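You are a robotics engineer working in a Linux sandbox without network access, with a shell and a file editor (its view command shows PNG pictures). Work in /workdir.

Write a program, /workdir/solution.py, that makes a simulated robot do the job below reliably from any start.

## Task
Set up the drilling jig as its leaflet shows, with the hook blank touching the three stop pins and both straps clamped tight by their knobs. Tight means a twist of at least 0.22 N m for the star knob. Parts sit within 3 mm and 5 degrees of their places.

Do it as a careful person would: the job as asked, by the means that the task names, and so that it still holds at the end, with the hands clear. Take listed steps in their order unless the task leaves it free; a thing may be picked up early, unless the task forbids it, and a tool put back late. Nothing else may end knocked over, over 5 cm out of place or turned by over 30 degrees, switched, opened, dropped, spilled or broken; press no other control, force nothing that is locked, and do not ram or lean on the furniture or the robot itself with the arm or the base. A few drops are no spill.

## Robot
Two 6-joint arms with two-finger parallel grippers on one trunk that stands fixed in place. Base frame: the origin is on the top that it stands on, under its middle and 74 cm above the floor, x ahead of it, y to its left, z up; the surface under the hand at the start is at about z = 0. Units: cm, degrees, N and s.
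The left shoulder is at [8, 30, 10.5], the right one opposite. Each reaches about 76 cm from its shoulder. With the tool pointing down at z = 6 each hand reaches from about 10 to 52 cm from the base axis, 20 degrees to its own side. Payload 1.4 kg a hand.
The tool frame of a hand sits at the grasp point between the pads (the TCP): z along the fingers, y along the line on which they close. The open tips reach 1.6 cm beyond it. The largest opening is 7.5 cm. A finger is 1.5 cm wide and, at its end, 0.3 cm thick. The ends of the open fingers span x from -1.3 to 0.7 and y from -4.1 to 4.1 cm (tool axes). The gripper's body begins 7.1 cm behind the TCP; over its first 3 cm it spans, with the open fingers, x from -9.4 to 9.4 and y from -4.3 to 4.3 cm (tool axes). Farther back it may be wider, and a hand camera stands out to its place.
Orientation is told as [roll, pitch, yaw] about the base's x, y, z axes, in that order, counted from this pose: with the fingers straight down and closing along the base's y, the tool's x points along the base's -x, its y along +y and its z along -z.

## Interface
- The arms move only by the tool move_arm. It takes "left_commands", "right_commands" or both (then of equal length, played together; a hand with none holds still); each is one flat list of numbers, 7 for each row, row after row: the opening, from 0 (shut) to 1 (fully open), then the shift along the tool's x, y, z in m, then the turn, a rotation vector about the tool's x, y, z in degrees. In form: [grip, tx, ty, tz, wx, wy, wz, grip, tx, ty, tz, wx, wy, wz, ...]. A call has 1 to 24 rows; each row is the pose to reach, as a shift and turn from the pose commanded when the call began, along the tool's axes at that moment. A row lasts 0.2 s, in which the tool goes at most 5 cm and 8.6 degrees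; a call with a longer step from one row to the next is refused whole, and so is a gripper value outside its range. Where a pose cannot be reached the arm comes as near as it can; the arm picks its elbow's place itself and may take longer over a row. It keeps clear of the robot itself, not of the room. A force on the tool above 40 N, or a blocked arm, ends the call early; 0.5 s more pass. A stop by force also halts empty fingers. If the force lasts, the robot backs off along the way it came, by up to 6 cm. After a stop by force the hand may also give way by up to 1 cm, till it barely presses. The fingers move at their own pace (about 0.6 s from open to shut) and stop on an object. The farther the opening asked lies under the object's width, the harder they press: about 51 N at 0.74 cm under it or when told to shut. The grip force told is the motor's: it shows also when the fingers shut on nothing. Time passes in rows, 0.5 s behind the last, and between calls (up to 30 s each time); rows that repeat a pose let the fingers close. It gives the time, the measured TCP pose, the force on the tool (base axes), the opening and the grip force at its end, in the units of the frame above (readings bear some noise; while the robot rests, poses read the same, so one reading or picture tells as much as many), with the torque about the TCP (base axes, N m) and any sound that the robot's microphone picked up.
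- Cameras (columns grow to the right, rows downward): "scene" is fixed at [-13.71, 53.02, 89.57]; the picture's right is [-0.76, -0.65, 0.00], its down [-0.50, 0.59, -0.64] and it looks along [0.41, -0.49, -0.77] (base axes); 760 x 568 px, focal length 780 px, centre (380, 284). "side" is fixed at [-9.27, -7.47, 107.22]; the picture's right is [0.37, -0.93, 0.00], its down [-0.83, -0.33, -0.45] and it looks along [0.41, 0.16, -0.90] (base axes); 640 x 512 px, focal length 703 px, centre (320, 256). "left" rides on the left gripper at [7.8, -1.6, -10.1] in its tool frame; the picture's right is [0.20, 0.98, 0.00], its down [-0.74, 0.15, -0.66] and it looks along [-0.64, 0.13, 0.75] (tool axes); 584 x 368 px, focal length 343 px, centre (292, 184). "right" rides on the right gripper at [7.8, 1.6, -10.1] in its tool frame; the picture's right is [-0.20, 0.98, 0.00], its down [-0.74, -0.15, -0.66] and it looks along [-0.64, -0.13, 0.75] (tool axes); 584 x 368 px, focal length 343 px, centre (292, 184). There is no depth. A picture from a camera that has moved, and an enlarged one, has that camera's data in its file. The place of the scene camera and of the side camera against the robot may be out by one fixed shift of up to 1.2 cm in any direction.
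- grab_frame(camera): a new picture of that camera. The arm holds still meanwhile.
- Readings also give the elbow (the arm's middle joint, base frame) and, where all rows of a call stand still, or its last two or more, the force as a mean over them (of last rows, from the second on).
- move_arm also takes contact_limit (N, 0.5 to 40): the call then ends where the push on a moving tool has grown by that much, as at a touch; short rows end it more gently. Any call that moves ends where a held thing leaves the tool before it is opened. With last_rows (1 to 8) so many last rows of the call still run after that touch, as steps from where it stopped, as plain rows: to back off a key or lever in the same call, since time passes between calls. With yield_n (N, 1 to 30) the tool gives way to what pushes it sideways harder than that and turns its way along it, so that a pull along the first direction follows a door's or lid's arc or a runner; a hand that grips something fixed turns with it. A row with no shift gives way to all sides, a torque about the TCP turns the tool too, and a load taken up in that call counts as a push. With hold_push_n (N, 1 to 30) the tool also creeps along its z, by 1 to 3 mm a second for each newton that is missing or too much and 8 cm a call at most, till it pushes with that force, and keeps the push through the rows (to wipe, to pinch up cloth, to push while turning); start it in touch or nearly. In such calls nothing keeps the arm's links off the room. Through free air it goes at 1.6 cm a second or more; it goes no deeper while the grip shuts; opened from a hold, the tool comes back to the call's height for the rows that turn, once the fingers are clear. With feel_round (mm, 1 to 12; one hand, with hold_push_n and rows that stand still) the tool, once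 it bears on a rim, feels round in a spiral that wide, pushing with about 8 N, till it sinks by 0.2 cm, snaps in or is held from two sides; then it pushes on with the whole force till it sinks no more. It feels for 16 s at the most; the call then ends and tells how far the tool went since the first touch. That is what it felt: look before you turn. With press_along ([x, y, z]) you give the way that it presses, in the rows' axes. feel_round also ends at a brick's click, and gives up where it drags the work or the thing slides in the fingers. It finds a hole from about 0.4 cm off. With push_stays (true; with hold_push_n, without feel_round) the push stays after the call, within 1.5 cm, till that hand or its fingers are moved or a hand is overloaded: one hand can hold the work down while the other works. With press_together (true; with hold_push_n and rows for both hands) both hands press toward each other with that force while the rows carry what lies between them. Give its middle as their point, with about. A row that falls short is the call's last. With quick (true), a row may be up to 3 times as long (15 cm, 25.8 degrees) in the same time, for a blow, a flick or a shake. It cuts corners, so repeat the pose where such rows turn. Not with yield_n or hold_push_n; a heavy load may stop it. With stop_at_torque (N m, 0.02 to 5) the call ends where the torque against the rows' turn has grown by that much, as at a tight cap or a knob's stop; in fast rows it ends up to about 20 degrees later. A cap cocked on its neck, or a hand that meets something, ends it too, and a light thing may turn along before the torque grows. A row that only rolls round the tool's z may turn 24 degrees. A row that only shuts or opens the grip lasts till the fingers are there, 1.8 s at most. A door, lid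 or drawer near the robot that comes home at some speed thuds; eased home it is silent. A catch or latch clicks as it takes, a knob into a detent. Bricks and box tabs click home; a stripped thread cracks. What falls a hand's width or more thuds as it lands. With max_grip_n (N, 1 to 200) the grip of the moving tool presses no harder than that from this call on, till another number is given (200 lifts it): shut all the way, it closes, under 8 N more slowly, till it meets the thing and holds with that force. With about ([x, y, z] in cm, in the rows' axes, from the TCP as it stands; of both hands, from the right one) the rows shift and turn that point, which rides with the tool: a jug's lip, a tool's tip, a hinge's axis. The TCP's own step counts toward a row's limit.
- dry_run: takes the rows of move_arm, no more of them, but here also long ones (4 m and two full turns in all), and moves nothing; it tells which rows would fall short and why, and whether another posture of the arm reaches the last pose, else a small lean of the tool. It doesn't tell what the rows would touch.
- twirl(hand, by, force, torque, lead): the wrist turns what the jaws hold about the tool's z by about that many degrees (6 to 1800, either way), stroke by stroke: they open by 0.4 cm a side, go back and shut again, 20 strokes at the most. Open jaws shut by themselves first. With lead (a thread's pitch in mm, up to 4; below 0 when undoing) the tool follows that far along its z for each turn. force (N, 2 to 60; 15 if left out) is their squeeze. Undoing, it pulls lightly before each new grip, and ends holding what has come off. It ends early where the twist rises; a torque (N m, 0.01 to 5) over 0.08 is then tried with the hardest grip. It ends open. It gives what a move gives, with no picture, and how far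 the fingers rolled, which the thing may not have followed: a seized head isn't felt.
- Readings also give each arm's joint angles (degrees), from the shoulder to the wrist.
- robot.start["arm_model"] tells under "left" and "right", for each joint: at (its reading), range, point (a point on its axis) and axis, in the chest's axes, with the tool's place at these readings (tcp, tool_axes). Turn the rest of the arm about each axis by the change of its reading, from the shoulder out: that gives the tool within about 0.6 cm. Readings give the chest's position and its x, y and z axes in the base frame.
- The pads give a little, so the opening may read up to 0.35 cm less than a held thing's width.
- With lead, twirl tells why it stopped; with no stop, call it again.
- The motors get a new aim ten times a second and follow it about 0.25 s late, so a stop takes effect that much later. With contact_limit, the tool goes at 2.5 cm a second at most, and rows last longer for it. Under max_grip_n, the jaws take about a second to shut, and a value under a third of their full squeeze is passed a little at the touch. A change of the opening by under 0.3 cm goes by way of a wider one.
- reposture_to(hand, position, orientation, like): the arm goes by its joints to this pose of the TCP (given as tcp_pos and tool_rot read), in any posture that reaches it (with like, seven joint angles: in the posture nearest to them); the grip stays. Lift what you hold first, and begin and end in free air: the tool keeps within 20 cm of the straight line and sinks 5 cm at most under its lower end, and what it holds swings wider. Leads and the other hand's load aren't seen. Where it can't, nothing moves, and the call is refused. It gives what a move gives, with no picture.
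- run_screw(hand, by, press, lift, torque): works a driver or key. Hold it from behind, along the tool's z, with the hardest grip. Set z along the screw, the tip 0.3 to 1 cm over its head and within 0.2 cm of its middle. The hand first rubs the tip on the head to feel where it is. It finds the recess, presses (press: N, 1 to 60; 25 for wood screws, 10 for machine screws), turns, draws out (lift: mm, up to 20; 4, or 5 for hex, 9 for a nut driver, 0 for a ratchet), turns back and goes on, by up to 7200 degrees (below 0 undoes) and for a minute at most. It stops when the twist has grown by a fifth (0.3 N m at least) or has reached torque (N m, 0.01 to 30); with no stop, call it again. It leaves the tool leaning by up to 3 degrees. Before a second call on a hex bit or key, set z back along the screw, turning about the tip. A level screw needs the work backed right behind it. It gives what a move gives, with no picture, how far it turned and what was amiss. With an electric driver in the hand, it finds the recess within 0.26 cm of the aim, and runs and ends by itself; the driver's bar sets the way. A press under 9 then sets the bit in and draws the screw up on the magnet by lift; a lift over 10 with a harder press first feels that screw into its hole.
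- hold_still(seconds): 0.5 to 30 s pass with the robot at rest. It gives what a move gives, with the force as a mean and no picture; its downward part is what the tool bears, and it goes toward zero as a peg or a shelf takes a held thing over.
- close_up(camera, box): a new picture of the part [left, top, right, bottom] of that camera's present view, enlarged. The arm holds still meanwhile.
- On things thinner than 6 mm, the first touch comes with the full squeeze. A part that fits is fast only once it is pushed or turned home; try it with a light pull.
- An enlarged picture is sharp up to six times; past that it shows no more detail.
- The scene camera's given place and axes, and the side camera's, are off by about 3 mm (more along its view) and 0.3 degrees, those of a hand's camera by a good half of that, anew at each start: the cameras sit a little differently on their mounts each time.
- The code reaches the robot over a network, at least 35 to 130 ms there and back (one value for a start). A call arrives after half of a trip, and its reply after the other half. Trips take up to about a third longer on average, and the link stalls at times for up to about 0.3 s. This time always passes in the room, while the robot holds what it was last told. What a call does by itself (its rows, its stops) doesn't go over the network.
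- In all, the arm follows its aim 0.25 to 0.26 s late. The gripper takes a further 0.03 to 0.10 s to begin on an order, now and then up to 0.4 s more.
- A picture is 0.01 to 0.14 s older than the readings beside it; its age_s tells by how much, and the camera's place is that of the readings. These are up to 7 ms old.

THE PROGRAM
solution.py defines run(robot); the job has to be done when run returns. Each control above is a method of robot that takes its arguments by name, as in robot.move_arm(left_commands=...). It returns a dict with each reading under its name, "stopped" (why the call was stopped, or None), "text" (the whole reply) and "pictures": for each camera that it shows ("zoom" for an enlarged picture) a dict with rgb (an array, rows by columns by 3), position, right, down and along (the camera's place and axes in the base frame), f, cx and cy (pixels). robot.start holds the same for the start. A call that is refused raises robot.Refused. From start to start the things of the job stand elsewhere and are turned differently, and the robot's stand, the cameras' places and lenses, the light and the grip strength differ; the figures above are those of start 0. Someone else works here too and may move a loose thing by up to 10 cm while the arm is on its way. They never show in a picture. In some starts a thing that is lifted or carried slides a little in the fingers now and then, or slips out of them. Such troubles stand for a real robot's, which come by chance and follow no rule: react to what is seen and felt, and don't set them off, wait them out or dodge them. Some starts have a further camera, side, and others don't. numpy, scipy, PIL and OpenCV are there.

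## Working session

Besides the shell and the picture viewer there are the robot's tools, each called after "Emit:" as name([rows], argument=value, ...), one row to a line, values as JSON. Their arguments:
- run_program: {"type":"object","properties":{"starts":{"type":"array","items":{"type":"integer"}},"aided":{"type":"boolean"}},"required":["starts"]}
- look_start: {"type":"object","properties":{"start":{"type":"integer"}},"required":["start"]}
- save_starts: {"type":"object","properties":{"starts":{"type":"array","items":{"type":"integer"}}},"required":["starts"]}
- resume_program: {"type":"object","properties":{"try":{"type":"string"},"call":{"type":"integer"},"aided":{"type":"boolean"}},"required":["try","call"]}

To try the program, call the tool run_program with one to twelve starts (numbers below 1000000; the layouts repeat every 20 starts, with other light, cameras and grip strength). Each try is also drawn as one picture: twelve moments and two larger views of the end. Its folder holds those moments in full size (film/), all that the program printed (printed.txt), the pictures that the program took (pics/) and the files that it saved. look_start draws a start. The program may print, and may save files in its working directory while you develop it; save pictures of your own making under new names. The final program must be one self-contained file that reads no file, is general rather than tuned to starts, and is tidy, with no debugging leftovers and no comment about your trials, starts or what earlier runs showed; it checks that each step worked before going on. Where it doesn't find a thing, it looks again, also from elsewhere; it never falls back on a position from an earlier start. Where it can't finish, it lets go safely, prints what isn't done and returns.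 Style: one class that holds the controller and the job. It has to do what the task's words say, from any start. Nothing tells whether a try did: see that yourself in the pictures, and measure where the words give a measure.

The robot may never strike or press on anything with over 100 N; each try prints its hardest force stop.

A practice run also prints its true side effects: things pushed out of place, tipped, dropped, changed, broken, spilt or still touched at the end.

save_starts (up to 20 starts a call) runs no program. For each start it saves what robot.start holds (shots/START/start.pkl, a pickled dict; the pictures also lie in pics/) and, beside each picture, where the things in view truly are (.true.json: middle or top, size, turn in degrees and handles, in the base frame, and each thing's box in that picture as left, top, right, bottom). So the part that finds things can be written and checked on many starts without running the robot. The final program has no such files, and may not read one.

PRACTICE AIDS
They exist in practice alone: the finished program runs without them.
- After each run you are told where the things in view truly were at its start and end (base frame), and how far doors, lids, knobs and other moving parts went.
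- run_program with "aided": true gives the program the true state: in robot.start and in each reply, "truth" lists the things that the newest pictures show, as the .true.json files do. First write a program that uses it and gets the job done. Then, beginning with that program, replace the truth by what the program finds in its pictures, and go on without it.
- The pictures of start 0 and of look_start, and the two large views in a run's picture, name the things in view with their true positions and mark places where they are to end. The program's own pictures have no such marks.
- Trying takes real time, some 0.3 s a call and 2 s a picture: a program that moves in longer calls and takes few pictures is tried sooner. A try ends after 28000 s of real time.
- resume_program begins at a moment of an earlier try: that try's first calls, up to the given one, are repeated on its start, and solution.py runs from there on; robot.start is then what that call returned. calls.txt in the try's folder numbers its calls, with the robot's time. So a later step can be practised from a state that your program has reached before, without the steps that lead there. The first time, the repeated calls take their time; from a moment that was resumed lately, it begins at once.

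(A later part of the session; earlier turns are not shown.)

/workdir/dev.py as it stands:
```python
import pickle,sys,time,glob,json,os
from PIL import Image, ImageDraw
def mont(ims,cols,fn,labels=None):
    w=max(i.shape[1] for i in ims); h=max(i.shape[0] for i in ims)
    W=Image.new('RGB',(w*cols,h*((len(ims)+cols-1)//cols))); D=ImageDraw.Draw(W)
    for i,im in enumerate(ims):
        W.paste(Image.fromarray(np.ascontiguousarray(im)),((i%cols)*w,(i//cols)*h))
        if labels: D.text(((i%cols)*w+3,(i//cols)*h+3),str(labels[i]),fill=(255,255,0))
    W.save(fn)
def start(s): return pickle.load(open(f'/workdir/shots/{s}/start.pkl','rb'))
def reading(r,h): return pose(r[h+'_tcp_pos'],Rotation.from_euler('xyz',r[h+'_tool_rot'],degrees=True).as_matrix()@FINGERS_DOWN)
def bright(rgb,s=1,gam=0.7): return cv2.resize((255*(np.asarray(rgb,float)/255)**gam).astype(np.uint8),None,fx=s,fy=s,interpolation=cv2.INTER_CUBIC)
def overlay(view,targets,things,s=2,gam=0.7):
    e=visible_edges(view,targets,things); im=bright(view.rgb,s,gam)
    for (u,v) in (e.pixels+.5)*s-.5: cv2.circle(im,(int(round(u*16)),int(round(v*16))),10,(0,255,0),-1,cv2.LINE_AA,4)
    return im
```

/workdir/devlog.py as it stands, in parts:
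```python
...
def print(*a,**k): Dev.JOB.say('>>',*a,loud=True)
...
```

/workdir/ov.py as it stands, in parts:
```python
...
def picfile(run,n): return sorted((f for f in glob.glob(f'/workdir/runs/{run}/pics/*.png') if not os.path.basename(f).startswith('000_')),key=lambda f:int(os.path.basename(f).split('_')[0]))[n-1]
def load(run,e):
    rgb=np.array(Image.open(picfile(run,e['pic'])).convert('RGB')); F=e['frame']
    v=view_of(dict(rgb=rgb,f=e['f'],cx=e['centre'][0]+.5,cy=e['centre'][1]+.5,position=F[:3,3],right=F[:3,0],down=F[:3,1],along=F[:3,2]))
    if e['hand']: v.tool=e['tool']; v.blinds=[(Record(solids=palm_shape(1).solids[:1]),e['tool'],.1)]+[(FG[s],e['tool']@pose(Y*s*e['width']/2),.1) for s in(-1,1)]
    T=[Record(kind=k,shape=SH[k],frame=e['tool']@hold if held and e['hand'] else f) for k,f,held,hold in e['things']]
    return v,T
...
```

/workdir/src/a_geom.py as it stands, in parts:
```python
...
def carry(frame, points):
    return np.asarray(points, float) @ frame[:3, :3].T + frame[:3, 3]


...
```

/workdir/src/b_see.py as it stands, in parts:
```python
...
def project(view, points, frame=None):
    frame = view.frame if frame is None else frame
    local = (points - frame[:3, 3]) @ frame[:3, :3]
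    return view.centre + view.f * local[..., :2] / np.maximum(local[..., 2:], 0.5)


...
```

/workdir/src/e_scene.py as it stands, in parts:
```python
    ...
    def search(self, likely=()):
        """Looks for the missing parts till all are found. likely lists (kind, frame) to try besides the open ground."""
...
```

```bash
cd /workdir && cat > t27.py <<'E'
import pickle,sys,numpy as np
np.set_printoptions(precision=2,suppress=True,linewidth=200)
M=pickle.load(open(sys.argv[1]+'/moves.pkl','rb'))
for m in M:
    if int(sys.argv[2])<=m['n']<=int(sys.argv[3]):
        print(m['n'],m['hand'][0],len(m['aims']),'aimN',m['aims'][-1],'post',m['posture'],'tool',m['tool'][:3,3],m['tool'][:3,2],'F',m['force'],'T',m['torque'],bool(m['stopped']))
E
python3 t27.py runs/022_start3002 308 324; grep -n "KNOB_SEAT\b.*=" src/*.py | head -3; grep -n "^JOINT_LOW\|^JOINT_HIGH\|^JOINT" src/c_arm.py; cat src/e_plan.py
```

```text
308 r 6 aimN [  57.13   29.1    73.82   69.83   -0.65 -105.08] post [  56.95   29.76   73.46   70.12   -0.9  -105.14] tool [35.56  1.7   8.93] [ 0.  0. -1.] F [2.9 2.5 0.2] T [-0.07  0.01  0.03] False
310 r 25 aimN [ 45.32  28.81  74.69  69.23   0.07 103.07] post [ 45.34  29.62  74.14  69.58  -0.46 102.57] tool [35.35  1.88  8.74] [ 0. -0. -1.] F [-0.9 -0.9  0.1] T [ 0.08 -0.2   0.07] False
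311 r 1 aimN [ 45.34  29.62  74.14  69.58  -0.46 102.57] post [ 45.25  29.64  74.2   69.5   -0.45 102.48] tool [35.4   1.84  8.7 ] [ 0. -0. -1.] F [-2.4 -0.9  0.3] T [ 0.09 -0.04 -0.04] False
312 r 15 aimN [  56.73   29.01   73.87   69.85   -1.21 -105.46] post [  56.92   29.68   73.48   70.39   -1.26 -105.2 ] tool [35.58  1.55  8.95] [ 0.   -0.01 -1.  ] F [-0.2  0.8  1. ] T [-0.03  0.04 -0.04] False
313 r 25 aimN [ 45.28  28.76  74.68  69.24   0.05 103.05] post [49.56 45.94 46.54 80.29 -0.57 10.77] tool [35.57  1.7   8.89] [ 0.01  0.01 -1.  ] F [-1.5 -1.3  0.1] T [-0.11 -0.03 -0.05] True
314 r 1 aimN [49.56 45.94 46.54 80.29 -0.57 10.77] post [49.57 45.95 46.53 80.3  -0.57 10.79] tool [35.56  1.71  8.89] [ 0.01  0.01 -1.  ] F [-0.2 -0.9  0. ] T [-0.05 -0.04 -0.04] False
315 r 9 aimN [  56.73   28.97   73.86   69.86   -1.2  -105.46] post [  56.72   29.78   73.36   70.55   -1.06 -105.47] tool [35.64  1.5   8.89] [-0.   -0.01 -1.  ] F [-0.2  0.   0.1] T [-0.01  0.02 -0.07] False
317 r 25 aimN [ 45.24  28.8   74.48  69.23   0.09 102.93] post [49.6  46.09 46.72 80.36 -0.47 10.62] tool [35.48  1.66  8.73] [ 0.01  0.   -1.  ] F [-0.3 -0.5  0.7] T [ 0.15 -0.18 -0.02] True
318 r 1 aimN [49.6  46.09 46.72 80.36 -0.47 10.62] post [49.61 46.07 46.73 80.37 -0.47 10.63] tool [35.47  1.66  8.74] [ 0.01  0.   -1.  ] F [-0.9 -0.1  0.3] T [ 0.06 -0.13 -0.02] False
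319 r 9 aimN [  56.69   29.01   73.77   69.88   -1.13 -105.51] post [  56.89   29.75   73.6    70.27   -0.95 -105.4 ] tool [35.51  1.59  8.79] [-0.   -0.01 -1.  ] F [ 0.  -0.2  0. ] T [ 0.02  0.05 -0.07] False
321 r 25 aimN [ 45.31  28.82  74.42  69.26   0.09 102.96] post [51.49 46.5  45.81 80.67 -0.26 -8.55] tool [35.55  1.71  8.77] [ 0.    0.01 -1.  ] F [-3.7 -4.6  1.6] T [ 0.93 -0.94 -0.09] True
322 r 1 aimN [51.49 46.5  45.81 80.67 -0.26 -8.55] post [51.48 46.31 46.08 80.4  -0.22 -8.56] tool [35.57  1.73  8.8 ] [ 0.01  0.01 -1.  ] F [3.7 5.  3.1] T [-0.11  0.02 -0.08] False
323 r 8 aimN [  56.68   29.05   73.7    69.91   -1.12 -105.54] post [  56.6    29.54   73.83   70.54   -0.96 -106.08] tool [35.56  1.33  8.83] [-0.   -0.01 -1.  ] F [ 1.9  2.7 -0.1] T [-0.02  0.01 -0.07] False
src/a_geom.py:172:BOARD_TOP, HOLE_BOTTOM, PLATE_TOP, BLANK_TOP, BLOCK_TOP, KNOB_SEAT, STUD_TOP = 1.2, 1.6, 2.78, 4.7, 5.33, 6.33, 7.5
9:JOINT_LOW, JOINT_HIGH = np.array([-120, -60, 28, -88, -45, -118.0]), np.array([120, 110, 165, 88, 45, 118.0])

    # ------------------------------------------------------------ choosing hand and grasp

    def stance(self, arm, frames, grasp, rise, obstacles, rolls=(0,)):
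        """The best way for the arm to hold a part at one of the frames with this grasp, or None.

        It names that frame and the tool's pose told from it.
        """
        options, found = [], []
        for frame, roll in product(frames, rolls):
            tool = grasp.tool @ pose(PINCH + Z * -abs(roll) / 25, turn(X * roll)) @ pose(-PINCH)
            if slack_of(posture_for(arm.hand, frame @ tool)) > -15:
                high, low = (self.posture_at(arm, lifted(frame @ tool, height), 1) for height in (rise + 0.5, 0.3))
                slack = min(slack_of(low), slack_of(high))
                if slack > 1.5 and abs(low[4]) < 41:
                    cost = max(0, 6 - slack) * 0.4 + (low[5] / 80) ** 2 + abs(low[4]) / 30 + abs(roll) / 3
                    options.append(Record(cost=cost, tool=tool, frame=frame, posture=low))
        points = self.hand_points(arm, grasp.opening - 0.2)
        for option in sorted(options, key=lambda option: option.cost):
            if found and option.cost > min(other.cost for other in found):
                break
            gap = self.gap(arm, option.posture, points, obstacles)
            over = lifted(option.frame @ option.tool, 4)
            above = gap > 0.12 and self.gap(arm, self.posture_at(arm, over, 1), points, obstacles)
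            if above > 0.6:
                option.cost += max(0, 0.7 - gap) * 4 + max(0, 1.6 - above) * 2
                found.append(option)
        return min(found, key=lambda option: option.cost, default=None)

    @staticmethod
    def stroke_tool(seat, spin):
        """The upright tool's pose round a knob whose stud rises from seat."""
        return seat @ flat_pose(0, 0, 0, spin) @ LIES["knob"][0].grasps[0].tool

    def stroke_stance(self, arm, seat, obstacles):
        """The longest clockwise stroke of the arm about a stud, from spin to last, or None."""
        points, best, run = self.hand_points(arm, STROKE_OPENING), [], []
        for spin in range(240, -241, -10):
            posture = self.posture_at(arm, self.stroke_tool(seat, spin), 1)
            free = abs(posture[5]) < 112 and slack_of(posture) > -1 and self.gap(arm, posture, points, obstacles) > 0.25
            run = run + [spin] if free else []
            best = max(best, run, key=len)
        if len(best) > 6:
            return Record(spin=best[0], last=best[-1], frame=seat @ flat_pose(0, 0, 0, best[0]),
                          cost=12 - len(best) / 2)

    def best_leg(self, part, start, ends, final, known):
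        """The cheapest single carry of the part from start to one of the ends, or None. known keeps stances found."""
        grip, lie, best = GRIPS[part.kind], lie_of(part), None
        threaded, rolls = final and part.kind == "knob", (0, 7, -7, 14, -14) if part.kind == "block" else (0,)
        for (number, grasp), arm in product(enumerate(lie.grasps), self.arms):
            if best and grasp.cost > best.cost or threaded and grasp.lean:
                break
            keys = [(arm.hand, number, frame.tobytes(), role) for frame, role in ((start, "pick"), (ends[0], "put"))]
            if keys[0] not in known.stances:
                known.stances[keys[0]] = self.stance(arm, alike(start, lie), grasp, grip.rise, known.obstacles, rolls)
            if known.stances[keys[0]] and keys[1] not in known.stances:
                known.stances[keys[1]] = (self.stroke_stance(arm, ends[0], known.obstacles) if threaded else
                                          self.stance(arm, ends, grasp, grip.depth * final, known.obstacles))
            pick, put = (known.stances.get(key) for key in keys)
            if pick and put and (best is None or grasp.cost + pick.cost + put.cost < best.cost):
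                best = Record(part=part, lie=lie, arm=arm, grasp=grasp, pick=pick, put=put, end=put.frame, final=final,
                              cost=grasp.cost + pick.cost + put.cost)
        return best

    def free_spots(self, part, lying, period, count=5):
        """Frames, clear of all else, at which a part that is posed as lying can be put down.

        They lie between the arms; for a toppled part, near it and where one arm has room to lean.
        """
        obstacles, spots, places = self.obstacles(part), [], []
        body, grid = carry(lying, SKINS[part.kind]) * (1, 1, 0) + Z * 0.6, grid_of(46, 2) + (56, 0)
        ranks, apart, step = np.hypot(grid[:, 0] - 14, abs(grid[:, 1]) + 20), 3.9, 45
        if tilt_of(lying):
            reach = np.hypot(grid[:, 0] - 6, abs(grid[:, 1]) - 30)
            ranks = np.linalg.norm(grid - part.frame[:2, 3], axis=1) + 2 * abs(reach - 26) + 20 * (grid[:, 0] < 14)
            apart, step = 5.9, 30
        for place in grid[np.argsort(ranks)[:400]]:
            if len(places) < count and all(np.linalg.norm(place - other) > apart for other in places):
                frames = [flat_pose(*place, self.ground((*place, 0)), yaw) for yaw in range(0, period, step)]
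                free = [frame @ lying for frame in frames if self.has_room(carry(frame, body), obstacles)]
                spots, places = spots + free, places + [place] * bool(free)
        return spots

    def has_room(self, points, obstacles):
        """Whether the ground round these points is level and free, and not the jig's."""
        wide = np.vstack([points[::3] + (x, y, 0) for x, y in product((-1.8, 0, 1.8), repeat=2)])
        return np.ptp(self.ground(wide)) == 0 and self.ground(wide[0]) < PLATE_TOP and gap_to(obstacles, wide) > 0.5

    def plan(self, parts, goal):
        """The next carry of one of the parts: to the goal, one that rights it, or to a handier spot for that."""
        best, least, tasks = None, np.inf, []
        for part in parts:
            lie, known = lie_of(part), Record(obstacles=self.obstacles(part), stances={})
            ends = self.free_spots(part, lie.release, 360, 7) if lie.tilt else alike(goal, lie)
            leg = ends and self.best_leg(part, part.frame, ends, not lie.tilt, known)
            tasks += [(part, lie, ends, known)] * bool(ends)
            if leg and leg.cost < least:
                best, least = leg, leg.cost
        for part, lie, ends, known in tasks:
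            for spot in self.free_spots(part, lie.frame, lie.period) if least > 7 + 4 * bool(lie.tilt) else []:
                second = self.best_leg(part, spot, ends, not lie.tilt, known)
                hopeful = second and second.cost + 5 < least
                first = hopeful and self.best_leg(part, part.frame, alike(spot, lie), False, known)
                if first and first.cost + second.cost + 5 < least:
                    best, least = first, first.cost + second.cost + 5
        if best is None:
            self.lose(parts[0], "lies where no hand can take it")
        return best
```

```bash
cd /workdir && ls runs/022_start9008 runs/021_start9008 && sed -n 165,200p src/a_geom.py && python3 - <<'E'
import pickle
L=pickle.load(open('runs/022_start9008/log.pkl','rb'))
print([ (t['name'],t['centre'],t['yaw']) for t in L[-1]['truth']][:20])
print(L[-1]['truth'][0].keys())
E
```

```text
runs/021_start9008:
calls.txt
film
film.png
pics
printed.txt
solution.py

runs/022_start9008:
brief.txt
calls.txt
film
film.png
log.pkl
moves.pkl
pics
printed.txt
solution.py
trace.txt
        enters = np.where(rate < 0, cut, 0).max(axis=1)
        leaves = np.where(rate > 0, cut, 1).min(axis=1)
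        hidden |= np.maximum(enters, 0) < np.minimum(leaves, 1)
    return hidden


# The board and the plate are told from the point on the table under the plate's middle.
BOARD_TOP, HOLE_BOTTOM, PLATE_TOP, BLANK_TOP, BLOCK_TOP, KNOB_SEAT, STUD_TOP = 1.2, 1.6, 2.78, 4.7, 5.33, 6.33, 7.5
PIN_HOLES = [(-8.25, -4.0), (-8.25, 4.0), (-4.99, 9.55)]
STUDS = [(0.15, -6.82), (0.15, 6.82)]
BLOCK_X, BLANK_X, TEMPLATE_X = 5.77, -4.99, -6.56
TEMPLATE_PIN_HOLES = [(-1.69, -4.0), (-1.69, 4.0)]
BUSH_HOLES = {"small bush": (1.2, 2.25, 0.51), "large bush": (1.2, -2.25, 0.71)}
PIN_RESTS = [(-8.76, 18.5), (-8.76, 24.0), (-8.76, 29.5)]
STRAP_RESTS = [(-2.95, -23.5), (3.85, -23.5)]
KNOB_RESTS = [(-6.25, -35.5), (2.75, -35.5)]
TEMPLATE_REST = (9.75, 26.5)


def board_shape():
    shape = new_shape(0.3)
    add_box(shape, 12.25, 0, 52, 86, 0, BOARD_TOP, 0.5, spacing=0.7)
    for x, y in [(-7.76, 12.87), (-7.76, -12.87), (7.76, 12.87), (7.76, -12.87), (-11.13, 0), (11.13, 0)]:
        add_cylinder(shape, x, y, 0.76, BOARD_TOP, 2.2, 0.6, 0)
    for x, y in PIN_RESTS:
        add_box(shape, x, y, 2.66, 2.66, BOARD_TOP, 2.5, 0.6)
        add_ring(shape, x, y, 0.55, 2.5, 0.6)
    for y, size, radius in [(-19, 2.66, 0.55), (-25, 3.06, 0.75)]:
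        add_box(shape, -9.75, y, size, size, BOARD_TOP, 1.92, 0.6)
        add_ring(shape, -9.75, y, radius, 1.92, 0.6)
    for (x, y), length, side in [(rest, 2.5, 4) for rest in STRAP_RESTS] + [(TEMPLATE_REST, 5, 6.24)]:
        for offset in (-side, side):
            add_box(shape, x, y + offset, length, 0.8, BOARD_TOP, 2.2, 0.3)
    for x, y in KNOB_RESTS:
        add_cylinder(shape, x, y, 0.9, BOARD_TOP, 2.0, 0.3, 0)
    add_solid(shape, [(x, y, z) for x, z in [(18.8, 1.2), (34, 27.7), (38, 1.2)] for y in (-21, 21)])
[('stop pin', [26.5, 8.0, 3.9], -122.0), ('stop pin', [29.7, 13.6, 3.9], -124.0), ('stop pin', [26.5, 0.0, 3.9], -167.0), ('hook blank', [29.8, 4.1, 3.7], -90.0), ('drilling template', [28.2, 4.1, 5.0], -89.0), ('small drill bush', [29.4, 6.4, 5.7], -151.0), ('large drill bush', [29.4, 1.9, 5.7], -106.0), ('heel block', [40.5, -2.8, 4.1], -90.0), ('clamp strap', [35.0, -2.9, 5.8], -90.0), ('heel block', [40.5, 10.8, 4.1], 90.0), ('clamp strap', [34.8, 10.7, 5.8], -90.0), ('star knob', [34.9, 10.8, 7.6], 64.0), ('star knob', [34.9, -2.8, 7.6], 0.0), ('jig plate', [34.8, 4.0, 4.4], -90.0), ('drilling jig project board', [47.0, 4.0, 1.4], -90.0), ('drilling jig leaflet', [63.2, 4.0, 14.5], -90.0)]
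dict_keys(['name', 'centre', 'size', 'yaw', 'tilt', 'foot_top_z'])
```

```bash
cd /workdir && cat > t28.py <<'E'
import pickle,glob,sys,numpy as np
np.set_printoptions(precision=1,suppress=True,linewidth=200)
rows=[]
for d in sorted(sum([glob.glob('runs/%s_start*'%r) for r in sys.argv[1:]],[])):
    try: L=pickle.load(open(d+'/log.pkl','rb'))
    except Exception: continue
    st={}
    if not L[0]['truth']: continue
    t0=[t for t in L[0]['truth'] if 'template' in t['name']][0]; P=np.array(t0['centre'][:2])-(9.75,26.5)
    last={}
    for e in L:
        for t in e['truth']:
            if t['name'] in('drilling template','small drill bush','large drill bush','hook blank'): last[t['name']]=t
    straps=[t for t in L[-1]['truth'] if 'strap' in t['name']]
    off=lambda t,n:np.array(t['centre'][:2])-P-n
    s='%s tem%s %d  sm%s lg%s bl%s'%(d[5:],off(last['drilling template'],(-6.56,0)),last['drilling template']['yaw']+90,off(last['small drill bush'],(-5.36,2.25)),off(last['large drill bush'],(-5.36,-2.25)),off(last['hook blank'],(-4.99,0)))
    for t in straps: s+=' st%s %d'%(off(t,(0.15,6.82*np.sign(t['centre'][1]-P[1]))),(t['yaw']+180)%180-90)
    print(s)
E
python3 t28.py 017 020 022
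```

```text
017_start12 tem[ 0.1 -0.1] 0  sm[ 0. -0.] lg[ 0.1 -0. ] bl[0. 0.] st[-0.1  0. ] 0 st[-0.1 -0.1] 0
017_start17 tem[0.  0.1] 1  sm[-0.1  0.1] lg[0.  0.2] bl[-0.1  0. ] st[-0.   0.1] 0 st[-0.1 -0.1] 1
017_start20 tem[0. 0.] 0  sm[ 0. -0.] lg[ 0. -0.] bl[0. 0.] st[0.1 0.1] 0 st[-0.1 -0.1] 0
017_start21 tem[0.1 0. ] 0  sm[0.  0.1] lg[0.  0.1] bl[0.  0.1] st[-0.1  0.1] 0 st[-0.1  0.1] 1
017_start22 tem[0.  0.1] 1  sm[0.  0.2] lg[0.1 0.2] bl[0. 0.] st[-0.  0.] 0 st[-0.1 -0. ] 0
017_start23 tem[ 0.  -0.1] -1  sm[ 0.  -0.1] lg[-0.1 -0.2] bl[-0.1  0.1] st[0.1 0.1] 0 st[-0.1  0.1] 0
017_start24 tem[0. 0.] 0  sm[0.1 0. ] lg[0. 0.] bl[0. 0.] st[-0.1 -0.1] 0 st[-0.1 -0.1] 0
017_start26 tem[0. 0.] 0  sm[0. 0.] lg[ 0. -0.] bl[0. 0.] st[0.1 0. ] 0 st[-0.1 -0.1] 0
017_start27 tem[0.  0.1] 0  sm[0.  0.2] lg[0.  0.1] bl[-0.1  0.1] st[-0.   0.1] 0 st[-0. -0.] 0
017_start28 tem[0.  0.1] 0  sm[0. 0.] lg[0. 0.] bl[0. 0.] st[-0.  -0.1] 0 st[-0.  -0.1] 0
017_start30 tem[0. 0.] 0  sm[ 0.  -0.1] lg[ 0.  -0.1] bl[-0.1  0.1] st[ 0.1 -0.1] 0 st[-0.  -0.1] 0
017_start31 tem[0.  0.1] 1  sm[0. 0.] lg[0.  0.1] bl[0. 0.] st[-0.1 -0.1] 0 st[-0.  -0.1] 0
020_start32 tem[0. 0.] 0  sm[ 0. -0.] lg[ 0. -0.] bl[0. 0.] st[-0.   0.1] 0 st[-0.  -0.1] 0
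020_start34 tem[-0.1  0.1] 0  sm[-0.2  0.1] lg[-0.1  0.1] bl[-0.1  0.1] st[-0.   0.1] 0 st[-0.1  0.1] 0
020_start35 tem[0.1 0. ] 0  sm[ 0.1 -0. ] lg[ 0. -0.] bl[0.  0.1] st[-0.1 -0.1] 0 st[-0.1 -0.1] 0
020_start36 tem[-0.1 -0.1] 0  sm[-0.1 -0. ] lg[-0.1 -0. ] bl[-0.1  0. ] st[0.1 0. ] 0 st[-0.1 -0.1] 0
020_start38 tem[0. 0.] 0  sm[-0.1  0. ] lg[0.  0.1] bl[0.  0.1] st[-0.1 -0.1] 0 st[-0.  -0.1] 0
020_start39 tem[0. 0.] -1  sm[ 0. -0.] lg[-0.1 -0. ] bl[0. 0.] st[-0.1  0. ] 0 st[-0.1 -0.1] 0
020_start41 tem[0. 0.] 0  sm[0.  0.1] lg[0.  0.1] bl[-0.1  0.1] st[-0.   0.1] 0 st[-0.1  0.1] 0
020_start43 tem[0. 0.] 0  sm[ 0.1 -0.1] lg[ 0.  -0.1] bl[0.  0.1] st[-0.   0.1] 0 st[-0.1  0.1] 0
020_start45 tem[0. 0.] 1  sm[-0.1  0. ] lg[0. 0.] bl[-0.1  0. ] st[-0.1  0. ] 0 st[ 0.1 -0.1] 0
020_start48 tem[0. 0.] 1  sm[0. 0.] lg[0.1 0. ] bl[0. 0.] st[-0.  0.] 0 st[-0. -0.] 0
020_start49 tem[ 0.  -0.1] 0  sm[ 0.  -0.1] lg[ 0. -0.] bl[-0.1  0. ] st[-0.1 -0.1] 0 st[0.1 0.1] 0
020_start50 tem[0. 0.] 0  sm[ 0.  -0.1] lg[-0.1 -0.1] bl[-0.1  0.1] st[0.1 0. ] 0 st[-0.  -0.1] 0
022_start3002 tem[0.  0.1] 1  sm[0.  0.2] lg[0.1 0.2] bl[0. 0.] st[-0.1 -0.1] 0 st[-0.1  0.1] 1
022_start9008 tem[0.  0.1] 1  sm[0.  0.2] lg[0.  0.1] bl[0.  0.1] st[ 0.1 -0.1] 0 st[-0.1 -0.1] 0
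```

```bash
cd /workdir && awk '/== small bush/{f=1} /== large bush/{f=0} f' runs/020_start34/trace.txt | cut -c1-170 | awk 'NR<=62' 
```

```text
120|59|243s == small bush
120|59|243s   plan small bush left lean -10 final cost 5.3 [44.64 -8.39 1.20] 0.4s
123|60|250s    look l sure 0.69/404 c23 d [-0.03 0.45 -0.04 -0.24 0.02 0.05] small bush 0.79/48 [-0.06 -0.01 -0.00 -0.06 0.05 -0.03] 0.5s
125|61|253s    look l sure 0.72/316 c11 d [-0.07 0.07 0.03 -0.18 -0.12 0.03] small bush 0.67/53 [0.00 0.02 -0.00 -0.11 0.04 -0.03] 0.4s
131|62|260s    look l sure 0.69/329 c5 d [0.12 0.09 0.00 -0.25 -0.11 0.10] 0.3s
131|62|260s    held small bush 0.71 d [-0.01 0.00 0.03 0.00 0.14 0.00] w 1.59 true[44.53 -8.44] y-170 t1 z2.9 [44.58 -8.44 2.95]
134|63|271s    look l sure 0.80/970 c7 d [-0.05 0.06 0.01 -0.16 -0.23 -0.02] 0.2s
134|63|271s    held small bush 0.70 d [0.00 0.00 0.00 0.00 -0.01 0.00] w 1.59 true[28.33 16.26] y70 t1 z6.8 [28.34 16.22 6.84]
135|63|274s      peck aim [0.00 0.00 0.58] at [-0.07 -0.04 0.57 -0.01 0.13 -0.17] F [ 2.  -0.6  5.8]
136|63|276s      peck aim [0.07 0.05 0.57] at [0.02 0.01 0.55 -0.01 0.14 0.02] F [ 1.5 -2.   6.2]
137|63|278s      peck aim [0.08 0.06 0.57] at [0.02 0.07 0.56 0.27 -0.15 0.06] F [ 2.2 -0.6  6.7]
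138|63|281s      peck aim [0.11 -0.04 0.56] at [0.11 -0.08 0.52 0.06 -0.07 0.09] F [ 1.  -0.5  7.5]
139|64|281s    look l sure 0.79/979 c9 d [-0.04 0.14 0.07 0.01 -0.12 0.09] 0.1s
139|64|281s    held small bush 0.68 d [0.00 0.00 0.00 0.00 -0.01 0.00] w 1.59 true[28.63 16.36] y70 t1 z5.3 [28.58 16.32 5.28]
140|64|284s      peck aim [-0.05 0.08 0.56] at [-0.05 0.01 0.55 0.04 -0.20 -0.14] F [ 3.5 -1.5  6.9]
141|64|286s      peck aim [0.03 -0.08 0.55] at [0.14 -0.12 0.58 0.12 0.03 -0.02] F [ 4.6 -1.5  8.3]
142|64|288s      peck aim [-0.04 -0.08 0.55] at [-0.03 -0.10 0.54 0.13 0.02 0.07] F [ 3.2 -1.5  7. ]
143|64|291s      peck aim [-0.07 0.15 0.55] at [-0.15 0.15 0.58 0.13 0.20 -0.02] F [ 1.9 -0.1  7. ]
144|64|293s      peck aim [0.10 0.12 0.55] at [0.06 0.06 0.55 0.06 0.00 -0.13] F [ 1.8 -0.8  6.7]
145|64|296s      peck aim [0.02 0.19 0.55] at [-0.10 0.18 0.55 0.21 0.28 0.08] F [ 2.8 -2.4  8.1]
146|65|296s    look l sure 0.77/973 c3 d [-0.07 0.02 0.06 -0.00 0.02 -0.01] 0.1s
146|65|296s    held small bush 0.68 d [0.00 0.00 0.00 0.00 -0.01 0.00] w 1.59 true[28.33 16.46] y70 t0 z5.3 [28.34 16.47 5.31]
147|65|299s      peck aim [-0.10 -0.00 0.55] at [-0.10 -0.00 0.57 -0.16 -0.24 0.65] F [ 3.  -1.7  8.8]
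148|65|301s      peck aim [0.18 0.11 0.55] at [0.18 0.12 0.59 0.05 -0.08 -0.47] F [ 4.6 -2.3  8. ]
149|65|304s      peck aim [-0.00 -0.17 0.57] at [-0.09 -0.18 0.59 0.06 0.01 -0.17] F [ 1.7 -0.7  6.9]
150|65|306s      peck aim [0.07 0.19 0.57] at [0.05 0.14 0.58 0.26 -0.06 0.48] F [ 4.2 -1.3  8.1]
151|65|309s      peck aim [0.19 0.02 0.58] at [0.12 0.01 0.57 0.04 -0.08 -0.70] F [ 3.4 -1.9  8. ]
152|65|312s      peck aim [-0.17 -0.01 0.58] at [-0.20 0.01 0.55 0.41 0.08 -0.13] F [ 4.4 -2.   8.8]
153|66|312s    look l sure 0.75/970 c3 d [-0.00 0.07 0.06 -0.01 -0.01 0.13] 0.1s
153|66|312s    held small bush 0.67 d [0.00 0.00 0.00 0.00 -0.01 0.00] w 1.59 true[28.33 16.36] y70 t0 z5.3 [28.30 16.35 5.31]
154|66|315s      peck aim [0.07 -0.17 0.58] at [0.01 -0.25 0.63 0.21 0.12 0.73] F [ 3.  -1.1  7.5]
155|66|317s      peck aim [0.08 -0.09 0.58] at [0.01 -0.12 0.60 0.21 0.20 -0.68] F [ 2.8 -0.8  7.1]
156|66|320s      peck aim [0.08 0.24 0.58] at [-0.11 0.24 0.59 0.07 0.22 -0.09] F [2.  0.  7.4]
157|66|323s      peck aim [0.30 0.02 0.59] at [0.29 -0.10 0.58 -0.13 -0.29 0.48] F [ 3.2 -1.1  8.7]
158|66|325s      peck aim [-0.11 -0.07 0.59] at [-0.16 -0.04 0.55 0.16 0.16 -0.43] F [-0.1  0.6  6.1]
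159|66|328s      peck aim [0.12 0.24 0.59] at [0.04 0.14 0.58 -0.07 -0.18 -0.16] F [ 2.9 -1.7  6.8]
160|67|328s    look l sure 0.74/981 c1 d [0.05 0.02 0.05 -0.09 -0.09 0.05] 0.1s
160|67|328s    held small bush 0.66 d [0.00 0.00 0.00 0.00 -0.01 0.00] w 1.59 true[28.63 16.46] y70 t1 z5.3 [28.60 16.44 5.32]
161|67|331s      peck aim [0.28 0.08 0.58] at [0.24 -0.01 0.58 0.09 -0.07 0.49] F [ 5.  -2.5  8.2]
162|67|333s      peck aim [-0.15 -0.09 0.58] at [-0.24 -0.08 0.59 0.26 0.10 -0.54] F [ 4.2 -3.   8. ]
163|67|336s      peck aim [0.16 0.28 0.58] at [0.06 0.23 0.58 -0.11 0.07 -0.14] F [ 3.8 -1.6  7.9]
164|67|338s      peck aim [0.19 -0.17 0.58] at [0.22 -0.27 0.57 0.06 -0.12 0.52] F [ 3.1 -2.1  8.3]
165|67|341s      peck aim [-0.10 -0.15 0.58] at [-0.14 -0.16 0.55 -0.15 -0.15 -0.37] F [ 2.2 -1.2  7.6]
166|67|344s      peck aim [-0.08 0.14 0.58] at [-0.18 0.11 0.54 -0.02 0.14 0.03] F [ 0.4 -0.4  7.7]
167|68|344s    look l sure 0.71/970 c2 d [-0.02 0.02 0.09 -0.03 -0.02 -0.03] 0.1s
167|68|344s    held small bush 0.63 d [0.00 0.00 0.00 0.00 -0.01 0.00] w 1.59 true[28.33 16.46] y70 t1 z5.3 [28.31 16.40 5.32]
168|68|347s      peck aim [0.15 -0.14 0.57] at [0.10 -0.15 0.59 -0.09 0.04 0.52] F [ 3.5 -3.2  7.7]
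169|68|349s      peck aim [0.30 0.15 0.57] at [0.21 0.15 0.61 0.17 0.12 -0.71] F [ 3.1 -0.6  7.7]
170|68|352s      peck aim [0.00 0.11 0.57] at [-0.06 0.15 0.60 0.11 -0.13 -0.02] F [ 3.9 -2.8  8.3]
171|68|354s      peck aim [-0.24 0.10 0.59] at [-0.30 0.02 0.59 -0.02 -0.04 0.71] F [ 3.3 -1.7  7.6]
172|68|357s      peck aim [-0.06 -0.24 0.59] at [-0.14 -0.30 0.57 -0.15 0.02 -0.48] F [ 1.1 -0.8  7.5]
173|68|360s      peck aim [0.25 0.03 0.59] at [0.14 -0.11 0.55 -0.15 0.05 -0.19] F [ 2.7 -1.5  8.1]
174|69|360s    look l sure 0.70/979 c5 d [0.05 0.09 0.08 -0.02 0.01 -0.03] 0.6s
174|69|360s    held small bush 0.72 d [0.00 0.00 0.00 0.00 -0.01 0.00] w 1.59 true[28.73 16.26] y69 t1 z5.3 [28.69 16.24 5.32]
175|69|363s      peck aim [0.14 0.36 0.59] at [0.00 0.34 0.58 0.13 0.15 0.68] F [ 2.  -1.1  9. ]
176|69|366s      peck aim [0.33 0.11 0.58] at [0.26 0.07 0.58 -0.00 -0.06 -0.62] F [ 2.9 -2.   8.7]
176|69|366s >> Trouble: the small bush does not go in.
179|70|369s    look l sure 0.75/978 c6 d [0.10 -0.09 -0.07 -0.13 0.04 0.01] 0.1s
179|70|369s    held small bush 0.77 d [-0.02 0.01 -0.00 0.09 -0.79 0.02] w 1.59 true[28.83 16.36] y69 t0 z8.5 [28.82 16.36 8.54]
181|71|370s    look l sure 0.70/963 c4 d [0.06 0.01 0.08 -0.16 -0.07 0.08] 0.6s
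181|71|370s    held small bush 0.76 d [-0.00 0.00 -0.00 0.00 0.00 0.00] w 1.59 true[28.33 16.46] y70 t0 z6.6 [28.33 16.43 6.68]
182|71|374s      peck aim [0.00 0.00 0.58] at [-0.08 0.05 0.57 -0.00 0.10 0.04] F [ 2.5 -0.5  5. ]
```

```bash
cd /workdir && sed -n 225,284p src/a_geom.py | grep -n -i -B1 -A6 "bush" | head -40; for r in 013 014 015 016 017 018 019 020 022; do for f in runs/${r}_*/trace.txt; do [ -f $f ] && grep -h "RESULT .* bush" $f | awk -v f=$(dirname $f | cut -c6-) '{printf "%s:%s %s/%s  ", f, substr($3,1,1), $5, $7}'; done; echo; done | sed 's/_start/_/g' | fold -w 220
```

```text
1:    for x, y, radius in [(*hole, 0.525) for hole in TEMPLATE_PIN_HOLES] + list(BUSH_HOLES.values()):
2-        add_ring(shapes["template"], x, y, radius, 0.56, 1.5, 20)
3:    for kind, head, shank, bore in [("small bush", 0.88, 0.49, 0.27), ("large bush", 1.13, 0.69, 0.43)]:
4-        add_cylinder(shapes[kind], 0, 0, shank, 0, 0.6, 0.5, 1)
5-        add_cylinder(shapes[kind], 0, 0, head, 0.6, 1.9, foot=0.8, bevel=0.06)
6-        add_ring(shapes[kind], 0, 0, bore, 1.9)
7-    add_box(shapes["block"], 0, 0, 7.62, 5.08, 0, 2.51)
8-    for x in np.arange(-2, 3) * 1.43:
9-        for y in (-1.55, 0, 1.55):

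014_3:s r19r19/6  
015_12:s r0l0l-33l0r0/38  015_5:s l0l42l0/5  
016_25:s l0l42l0/2  016_25:l r0r22r0/7  016_29:s l0l42l0/1  016_29:l r7r-28r0r-28r7/2  
017_12:s r0/1  017_12:l r12r-33r0/2  017_17:s l-10/1  017_17:l l0/1  017_20:s r0/10  017_20:l l0/6  017_21:s l0/7  017_21:l r13/2  017_22:s l0/1  017_22:l l0/1  017_23:s r19/5  017_23:l l0/7  017_24:s r7/1  017_24:l r0/1
  017_26:s r0/5  017_26:l r0r0/2  017_27:s r13/1  017_27:l l0/5  017_28:s r0/1  017_28:l l0/2  017_30:s r0/1  017_30:l r0r0/1  017_31:s r-10/5  017_31:l l0/4  


020_32:s r0/1  020_32:l r12r-33r0/1  020_34:s l-10l0/73  020_34:l r13/1  020_35:s r7/1  020_35:l r0/6  020_36:s r19/1  020_36:l r7/4  020_38:s r0/1  020_38:l r0/1  020_39:s r7r7/7  020_39:l r0/4  020_41:s l0/1  020_41:l 
r13/1  020_43:s r19/6  020_43:l l0/3  020_45:s l0/4  020_45:l r0/5  020_48:s r7/1  020_48:l l0/2  020_49:s l0/1  020_49:l r0/1  020_50:s r0/1  020_50:l r0r0/1  
022_3002:s l0/6  022_3002:l l0/1  022_9008:s r7r0/1  022_9008:l l0/3  
```

```bash
cd /workdir && cat ov.py; python3 - <<'E'
import pickle,numpy as np
L=pickle.load(open('runs/020_start34/log.pkl','rb'))
for e in L:
    if 110<e['n']<250:
        t=[t for t in e['truth'] if 'template' in t['name']]; b=[t for t in e['truth'] if 'small' in t['name']]
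        f=[x[1] for x in e['things'] if x[0]=='template'][0]
        print(e['n'],e['pic'],t and (t[0]['centre'],t[0]['yaw'],t[0]['tilt'],t[0]['foot_top_z']),b and b[0]['centre'],np.round(f[:3,3],2))
E
```

```text
import glob
exec(''.join(open(f).read() for f in sorted(glob.glob('/workdir/src/*.py'))+['/workdir/dev.py']))
SH=part_shapes(); SH['board']=board_shape(); SH['plate']=plate_shape(); FG={s:finger_shape(s) for s in(-1,1)}
def picfile(run,n): return sorted((f for f in glob.glob(f'/workdir/runs/{run}/pics/*.png') if not os.path.basename(f).startswith('000_')),key=lambda f:int(os.path.basename(f).split('_')[0]))[n-1]
def load(run,e):
    rgb=np.array(Image.open(picfile(run,e['pic'])).convert('RGB')); F=e['frame']
    v=view_of(dict(rgb=rgb,f=e['f'],cx=e['centre'][0]+.5,cy=e['centre'][1]+.5,position=F[:3,3],right=F[:3,0],down=F[:3,1],along=F[:3,2]))
    if e['hand']: v.tool=e['tool']; v.blinds=[(Record(solids=palm_shape(1).solids[:1]),e['tool'],.1)]+[(FG[s],e['tool']@pose(Y*s*e['width']/2),.1) for s in(-1,1)]
    T=[Record(kind=k,shape=SH[k],frame=e['tool']@hold if held and e['hand'] else f) for k,f,held,hold in e['things']]
    return v,T
if __name__=='__main__':
    run=sys.argv[1]; L=pickle.load(open(f'/workdir/runs/{run}/log.pkl','rb')); ims=[]; lab=[]; raw='raw' in sys.argv
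    N=[int(a) for a in sys.argv[2:] if a.isdigit()]; sc=1.5 if len(N)<=4 else 1
    for n in N:
        E=[e for e in L if e['pic']==n]
        if E and not raw: v,T=load(run,E[-1]); ims.append(overlay(v,T,T,sc))
        else: ims.append(bright(np.array(Image.open(picfile(run,n)).convert('RGB')),sc))
        lab.append(n)
    mont(ims,2 if len(N)<=4 else 3,'/workdir/tmp/a.png',lab)
116 57 ([28.1, 14.1, 5.0], -90.0, 0, [4.7, 5.3]) [45.4, -8.3, 2.2] [27.3  14.03  4.7 ]
118 58 ([28.1, 14.1, 5.0], -90.0, 0, [4.7, 5.3]) [45.4, -8.3, 2.2] [27.3  14.03  4.7 ]
120 59 ([28.1, 14.1, 5.0], -90.0, 0, [4.7, 5.3]) [45.4, -8.3, 2.2] [27.3  14.03  4.7 ]
123 60 ([28.1, 14.1, 5.0], -90.0, 0, [4.7, 5.3]) [45.4, -8.3, 2.2] [27.3  14.03  4.7 ]
125 61 ([28.1, 14.1, 5.0], -90.0, 0, [4.7, 5.3]) [45.4, -8.3, 2.2] [27.3  14.03  4.7 ]
131 62 ([28.1, 14.1, 5.0], -90.0, 0, [4.7, 5.3]) [45.3, -8.4, 3.9] [27.3  14.03  4.7 ]
134 63 ([28.1, 14.1, 5.0], -90.0, 0, [4.7, 5.3]) [29.1, 16.3, 7.8] [27.3  14.03  4.7 ]
139 64 ([28.1, 14.1, 5.0], -90.0, 0, [4.7, 5.3]) [29.4, 16.4, 6.3] [27.3  14.03  4.7 ]
146 65 ([28.1, 14.1, 5.0], -90.0, 0, [4.7, 5.3]) [29.1, 16.5, 6.3] [27.3  14.03  4.7 ]
153 66 ([28.1, 14.1, 5.0], -90.0, 0, [4.7, 5.3]) [29.1, 16.4, 6.3] [27.3  14.03  4.7 ]
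160 67 ([28.1, 14.1, 5.0], -90.0, 0, [4.7, 5.3]) [29.4, 16.5, 6.3] [27.3  14.03  4.7 ]
167 68 ([28.0, 14.1, 5.0], -90.0, 0, [4.7, 5.3]) [29.1, 16.5, 6.3] [27.3  14.03  4.7 ]
174 69 ([28.0, 14.1, 5.0], -90.0, 0, [4.7, 5.3]) [29.5, 16.3, 6.3] [27.3  14.03  4.7 ]
179 70 ([28.0, 14.1, 5.0], -90.0, 0, [4.7, 5.3]) [29.6, 16.4, 9.5] [27.3  14.03  4.7 ]
181 71 ([28.0, 14.1, 5.0], -90.0, 0, [4.7, 5.3]) [29.1, 16.5, 7.6] [27.3  14.03  4.7 ]
186 72 ([28.0, 14.1, 5.0], -90.0, 0, [4.7, 5.3]) [29.3, 16.3, 6.3] [27.3  14.03  4.7 ]
193 73 ([28.0, 14.1, 5.0], -90.0, 0, [4.7, 5.3]) [29.4, 16.4, 6.3] [27.3  14.03  4.7 ]
200 74 ([28.0, 14.1, 5.0], -90.0, 0, [4.7, 5.3]) [29.2, 16.2, 6.3] [27.3  14.03  4.7 ]
207 75 ([28.0, 14.1, 5.0], -90.0, 0, [4.7, 5.3]) [29.1, 16.3, 6.3] [27.3  14.03  4.7 ]
214 76 ([28.0, 14.1, 5.0], -90.0, 0, [4.7, 5.3]) [29.2, 16.5, 6.3] [27.3  14.03  4.7 ]
221 77 ([28.0, 14.1, 5.0], -90.0, 0, [4.7, 5.3]) [29.3, 16.3, 6.3] [27.3  14.03  4.7 ]
226 78 ([28.0, 14.1, 5.0], -90.0, 0, [4.7, 5.3]) [29.0, 16.3, 9.7] [27.3  14.03  4.7 ]
228 79 ([28.0, 14.1, 5.0], -90.0, 0, [4.7, 5.3]) [14.7, 0.3, 2.2] [27.3  14.03  4.7 ]
234 80 ([28.0, 14.1, 5.0], -90.0, 0, [4.7, 5.3]) [14.8, 0.2, 1.0] [27.3  14.03  4.7 ]
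235 81 ([28.0, 14.1, 5.0], -90.0, 0, [4.7, 5.3]) [14.8, 0.2, 1.0] [27.3  14.03  4.7 ]
237 82 ([28.0, 14.1, 5.0], -90.0, 0, [4.7, 5.3]) [14.8, 0.2, 1.0] [27.3  14.03  4.7 ]
239 83 ([28.0, 14.1, 5.0], -90.0, 0, [4.7, 5.3]) [14.8, 0.2, 1.0] [27.3  14.03  4.7 ]
242 84 ([28.0, 14.1, 5.0], -90.0, 0, [4.7, 5.3]) [14.8, 0.2, 1.9] [27.3  14.03  4.7 ]
244 85 ([28.0, 14.1, 5.0], -90.0, 0, [4.7, 5.3]) [29.2, 16.4, 7.5] [27.3  14.03  4.7 ]
249 86 ([28.0, 14.1, 5.0], -90.0, 0, [4.7, 5.3]) [29.2, 16.4, 5.7] [27.3  14.03  4.7 ]
```

```bash
cd /workdir && echo knob z; grep -h "SCREW" runs/017_*/trace.txt runs/020_*/trace.txt runs/022_*/trace.txt | sed 's/.*SCREW \([A-Za-z]*\) \[[^ ]* [^ ]* \([^]]*\)\].*/\1 \2/' | sort -k2 -n | awk '{printf "%s%s ", substr($1,1,1), $2}' | fold -w 200; echo; for k in pin template block strap knob; do echo -n "$k: "; grep -h "RESULT $k" runs/01[4-7]_*/trace.txt runs/020_*/trace.txt runs/022_*/trace.txt | awk '{for(i=1;i<=NF;i++) if($i=="pecks") print $(i+1)}' | sort -n | uniq -c | awk '{printf "%sx%s ", $1, $2}'; echo; done
```

```text
knob z
T5.63 T5.70 T5.73 T5.75 T5.76 T5.76 T5.77 T5.78 T5.82 T5.88 T5.90 T5.90 T5.91 T5.91 T5.92 T5.93 T5.94 T5.95 T5.96 T5.97 T5.98 T5.99 T6.01 T6.01 T6.02 T6.03 T6.03 T6.05 T6.09 T6.09 T6.23 T6.23 T6.27 T6
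.27 T6.28 T6.29 T6.30 T6.30 T6.30 T6.30 T6.30 T6.33 T6.33 T6.34 T6.34 T6.34 T6.35 T6.35 T6.35 T6.35 T6.36 T6.36 T6.36 T6.36 T6.36 T6.36 T6.36 T6.36 T6.37 T6.37 T6.37 T6.37 T6.38 T6.38 T6.38 T6.38 T6.3
8 T6.38 T6.39 T6.39 T6.39 T6.40 T6.40 T6.43 T6.44 T6.45 T6.45 T6.48 
pin: 42x1 48x2 11x3 
template: 27x1 5x2 
block: 37x1 10x2 7x3 1x10 1x11 
strap: 29x1 7x2 5x3 3x4 11x5 1x6 
knob: 19x1 5x2 7x3 3x4 15x5 4x6 1x7 1x8 1x11 
```

```bash
cd /workdir && cat > t29.py <<'E'
import glob,re,sys
out=[]
for f in sorted(sum([glob.glob('runs/%s_*/trace.txt'%r) for r in sys.argv[1:]],[])):
    n=slow=0; prev=None; zs=[]; hand=''; s=f[5:-10].replace('_start','_')
    for l in open(f):
        if 'RESULT knob' in l: n=slow=0; zs=[]
        m=re.search(r'look (.) .* knob ',l)
        if m: hand=m.group(1)
        m=re.search(r' turn (-?\d+) (-?\d+) .* z (\S+)',l)
        if m:
            a,b=int(m.group(1)),int(m.group(2))
            if a!=prev: n+=1; slow+=abs(a-b)<8; zs.append(m.group(3))
            prev=b
        if 'SCREW' in l:
            if n>1: s+='  %s n%d s%d z%s..%s'%(hand,n,slow,zs[0],zs[-1])
            n=slow=0; zs=[]; prev=None
    print(s)
E
python3 t29.py 017 020 022; grep -n -A10 '"knob"\]' src/a_geom.py | head -30
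```

```text
017_12  r n10 s2 z6.77..6.27  l n10 s2 z6.67..5.91
017_17  l n10 s1 z6.94..6.31  l n10 s1 z6.90..6.28
017_20  r n10 s2 z6.76..5.81  l n10 s2 z6.63..5.84
017_21  l n10 s1 z7.01..6.12  l n10 s1 z6.90..6.28
017_22  r n16 s6 z6.66..5.76  l n10 s2 z6.70..6.23
017_23  l n10 s1 z7.13..6.39  l n10 s2 z6.67..6.23
017_24  r n10 s1 z6.80..6.32  l n10 s2 z6.78..5.99
017_26  r n10 s2 z6.92..5.81  l n10 s2 z7.01..5.91
017_27  r n11 s3 z6.76..6.26  l n9 s1 z6.71..6.27
017_28  r n11 s3 z6.66..6.19  l n9 s1 z6.99..6.15
017_30  r n10 s2 z6.90..6.20  r n10 s2 z6.71..6.19
017_31  r n10 s2 z6.74..6.33  l n10 s2 z6.67..5.86
020_32  r n10 s2 z6.78..6.25  l n10 s2 z6.75..5.93
020_34  l n11 s3 z6.75..5.90  l n10 s2 z6.73..6.30
020_35  r n10 s2 z6.76..6.26  l n11 s1 z7.08..5.90
020_36  r n10 s2 z6.73..6.26  l n10 s2 z6.65..5.78
020_38  r n10 s2 z6.96..5.96  r n10 s2 z6.71..6.22
020_39  r n11 s1 z6.73..6.35  l n10 s1 z7.16..5.84
020_41  l n10 s2 z6.71..5.89  l n10 s2 z6.71..6.27
020_43  l n10 s2 z6.74..6.27  l n10 s2 z6.73..6.31
020_45  r n10 s2 z6.75..6.29  l n10 s2 z6.72..5.90
020_48  r n11 s1 z6.73..6.29  l n10 s2 z6.69..5.92
020_49  l n10 s2 z6.73..6.24  l n10 s1 z6.98..6.29
020_50  r n10 s2 z6.97..6.33  r n10 s2 z6.74..6.25
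022_3002  r n19 s11 z6.72..5.90  l n10 s1 z6.98..6.33
022_9008  r n11 s1 z6.72..6.30  l n10 s2 z6.71..6.01
237:    add_cylinder(shapes["knob"], 0, 0, 1.03, 0, 1.3, 0.7, 1)
238:    add_solid(shapes["knob"], np.vstack([circle(0, 0, 1.5, z, 12)[:-1] for z in (1.33, 2.38)]))
239-    angle = np.linspace(0, 2 * np.pi, 61)
240-    radius = 1.71 + 0.23 * np.cos(6 * angle)
241:    add_edge(shapes["knob"], np.c_[radius * np.cos(angle), radius * np.sin(angle), np.full(61, 2.40)], 1)
242:    add_edge(shapes["knob"], np.c_[radius * np.cos(angle), radius * np.sin(angle), np.full(61, 1.30)], 0.7)
243:    shapes["pin"].clarity, shapes["knob"].clarity = 0.85, 0.68
244-    return shapes
245-
246-
247-def finger_shape(side):
248-    """One finger in the tool's frame, with its inner face at y = 0."""
249-    shape = new_shape(0.25)
250-    levels = [(1.56, 0.59, -0.71, 0.26), (-1.31, 0.73, -2.72, 0.66), (-5.0, 0.9, -5.32, 2.0), (-5.6, 0.9, -10.1, 2.4),
251-              (-9.0, 0.9, -10.1, 2.4)]
252-    for pair in zip(levels[:-1], levels[1:]):
253-        add_solid(shape, [(x, side * y, z) for z, near, far, thick in pair for x in (near, far) for y in (0, thick)])
```

```bash
cd /workdir && cat > t30.py <<'E'
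import sys,pickle
sys.argv=[sys.argv[0]]+sys.argv[1:]
exec(open('ov.py').read().split("if __name__")[0])
run=sys.argv[1]; L=pickle.load(open(f'runs/{run}/log.pkl','rb')); ims=[]; lab=[]
for n in map(int,sys.argv[2:]):
    e=[e for e in L if e['pic']==n][-1]; v,T=load(run,e)
    k=min([t for t in T if t.kind=='knob'],key=lambda t:np.linalg.norm(t.frame[:3,3]-e['tool'][:3,3]))
    c=project(v,carry(k.frame,Z*1.5)[None])[0]; sc=3
    x0,y0=int(np.clip(c[0]-90,0,584-180)),int(np.clip(c[1]-75,0,368-150))
    o=np.array(overlay(v,T,T,sc)); r=np.array(bright(np.array(Image.open(picfile(run,n)).convert('RGB')),sc))
    for im in (r,o): ims.append(im[y0*sc:(y0+150)*sc,x0*sc:(x0+180)*sc]); lab.append(n)
mont(ims,2,'/workdir/tmp/a.png',lab)
E
python3 t30.py 022_start3002 100 110
```

```text
(no output)
```

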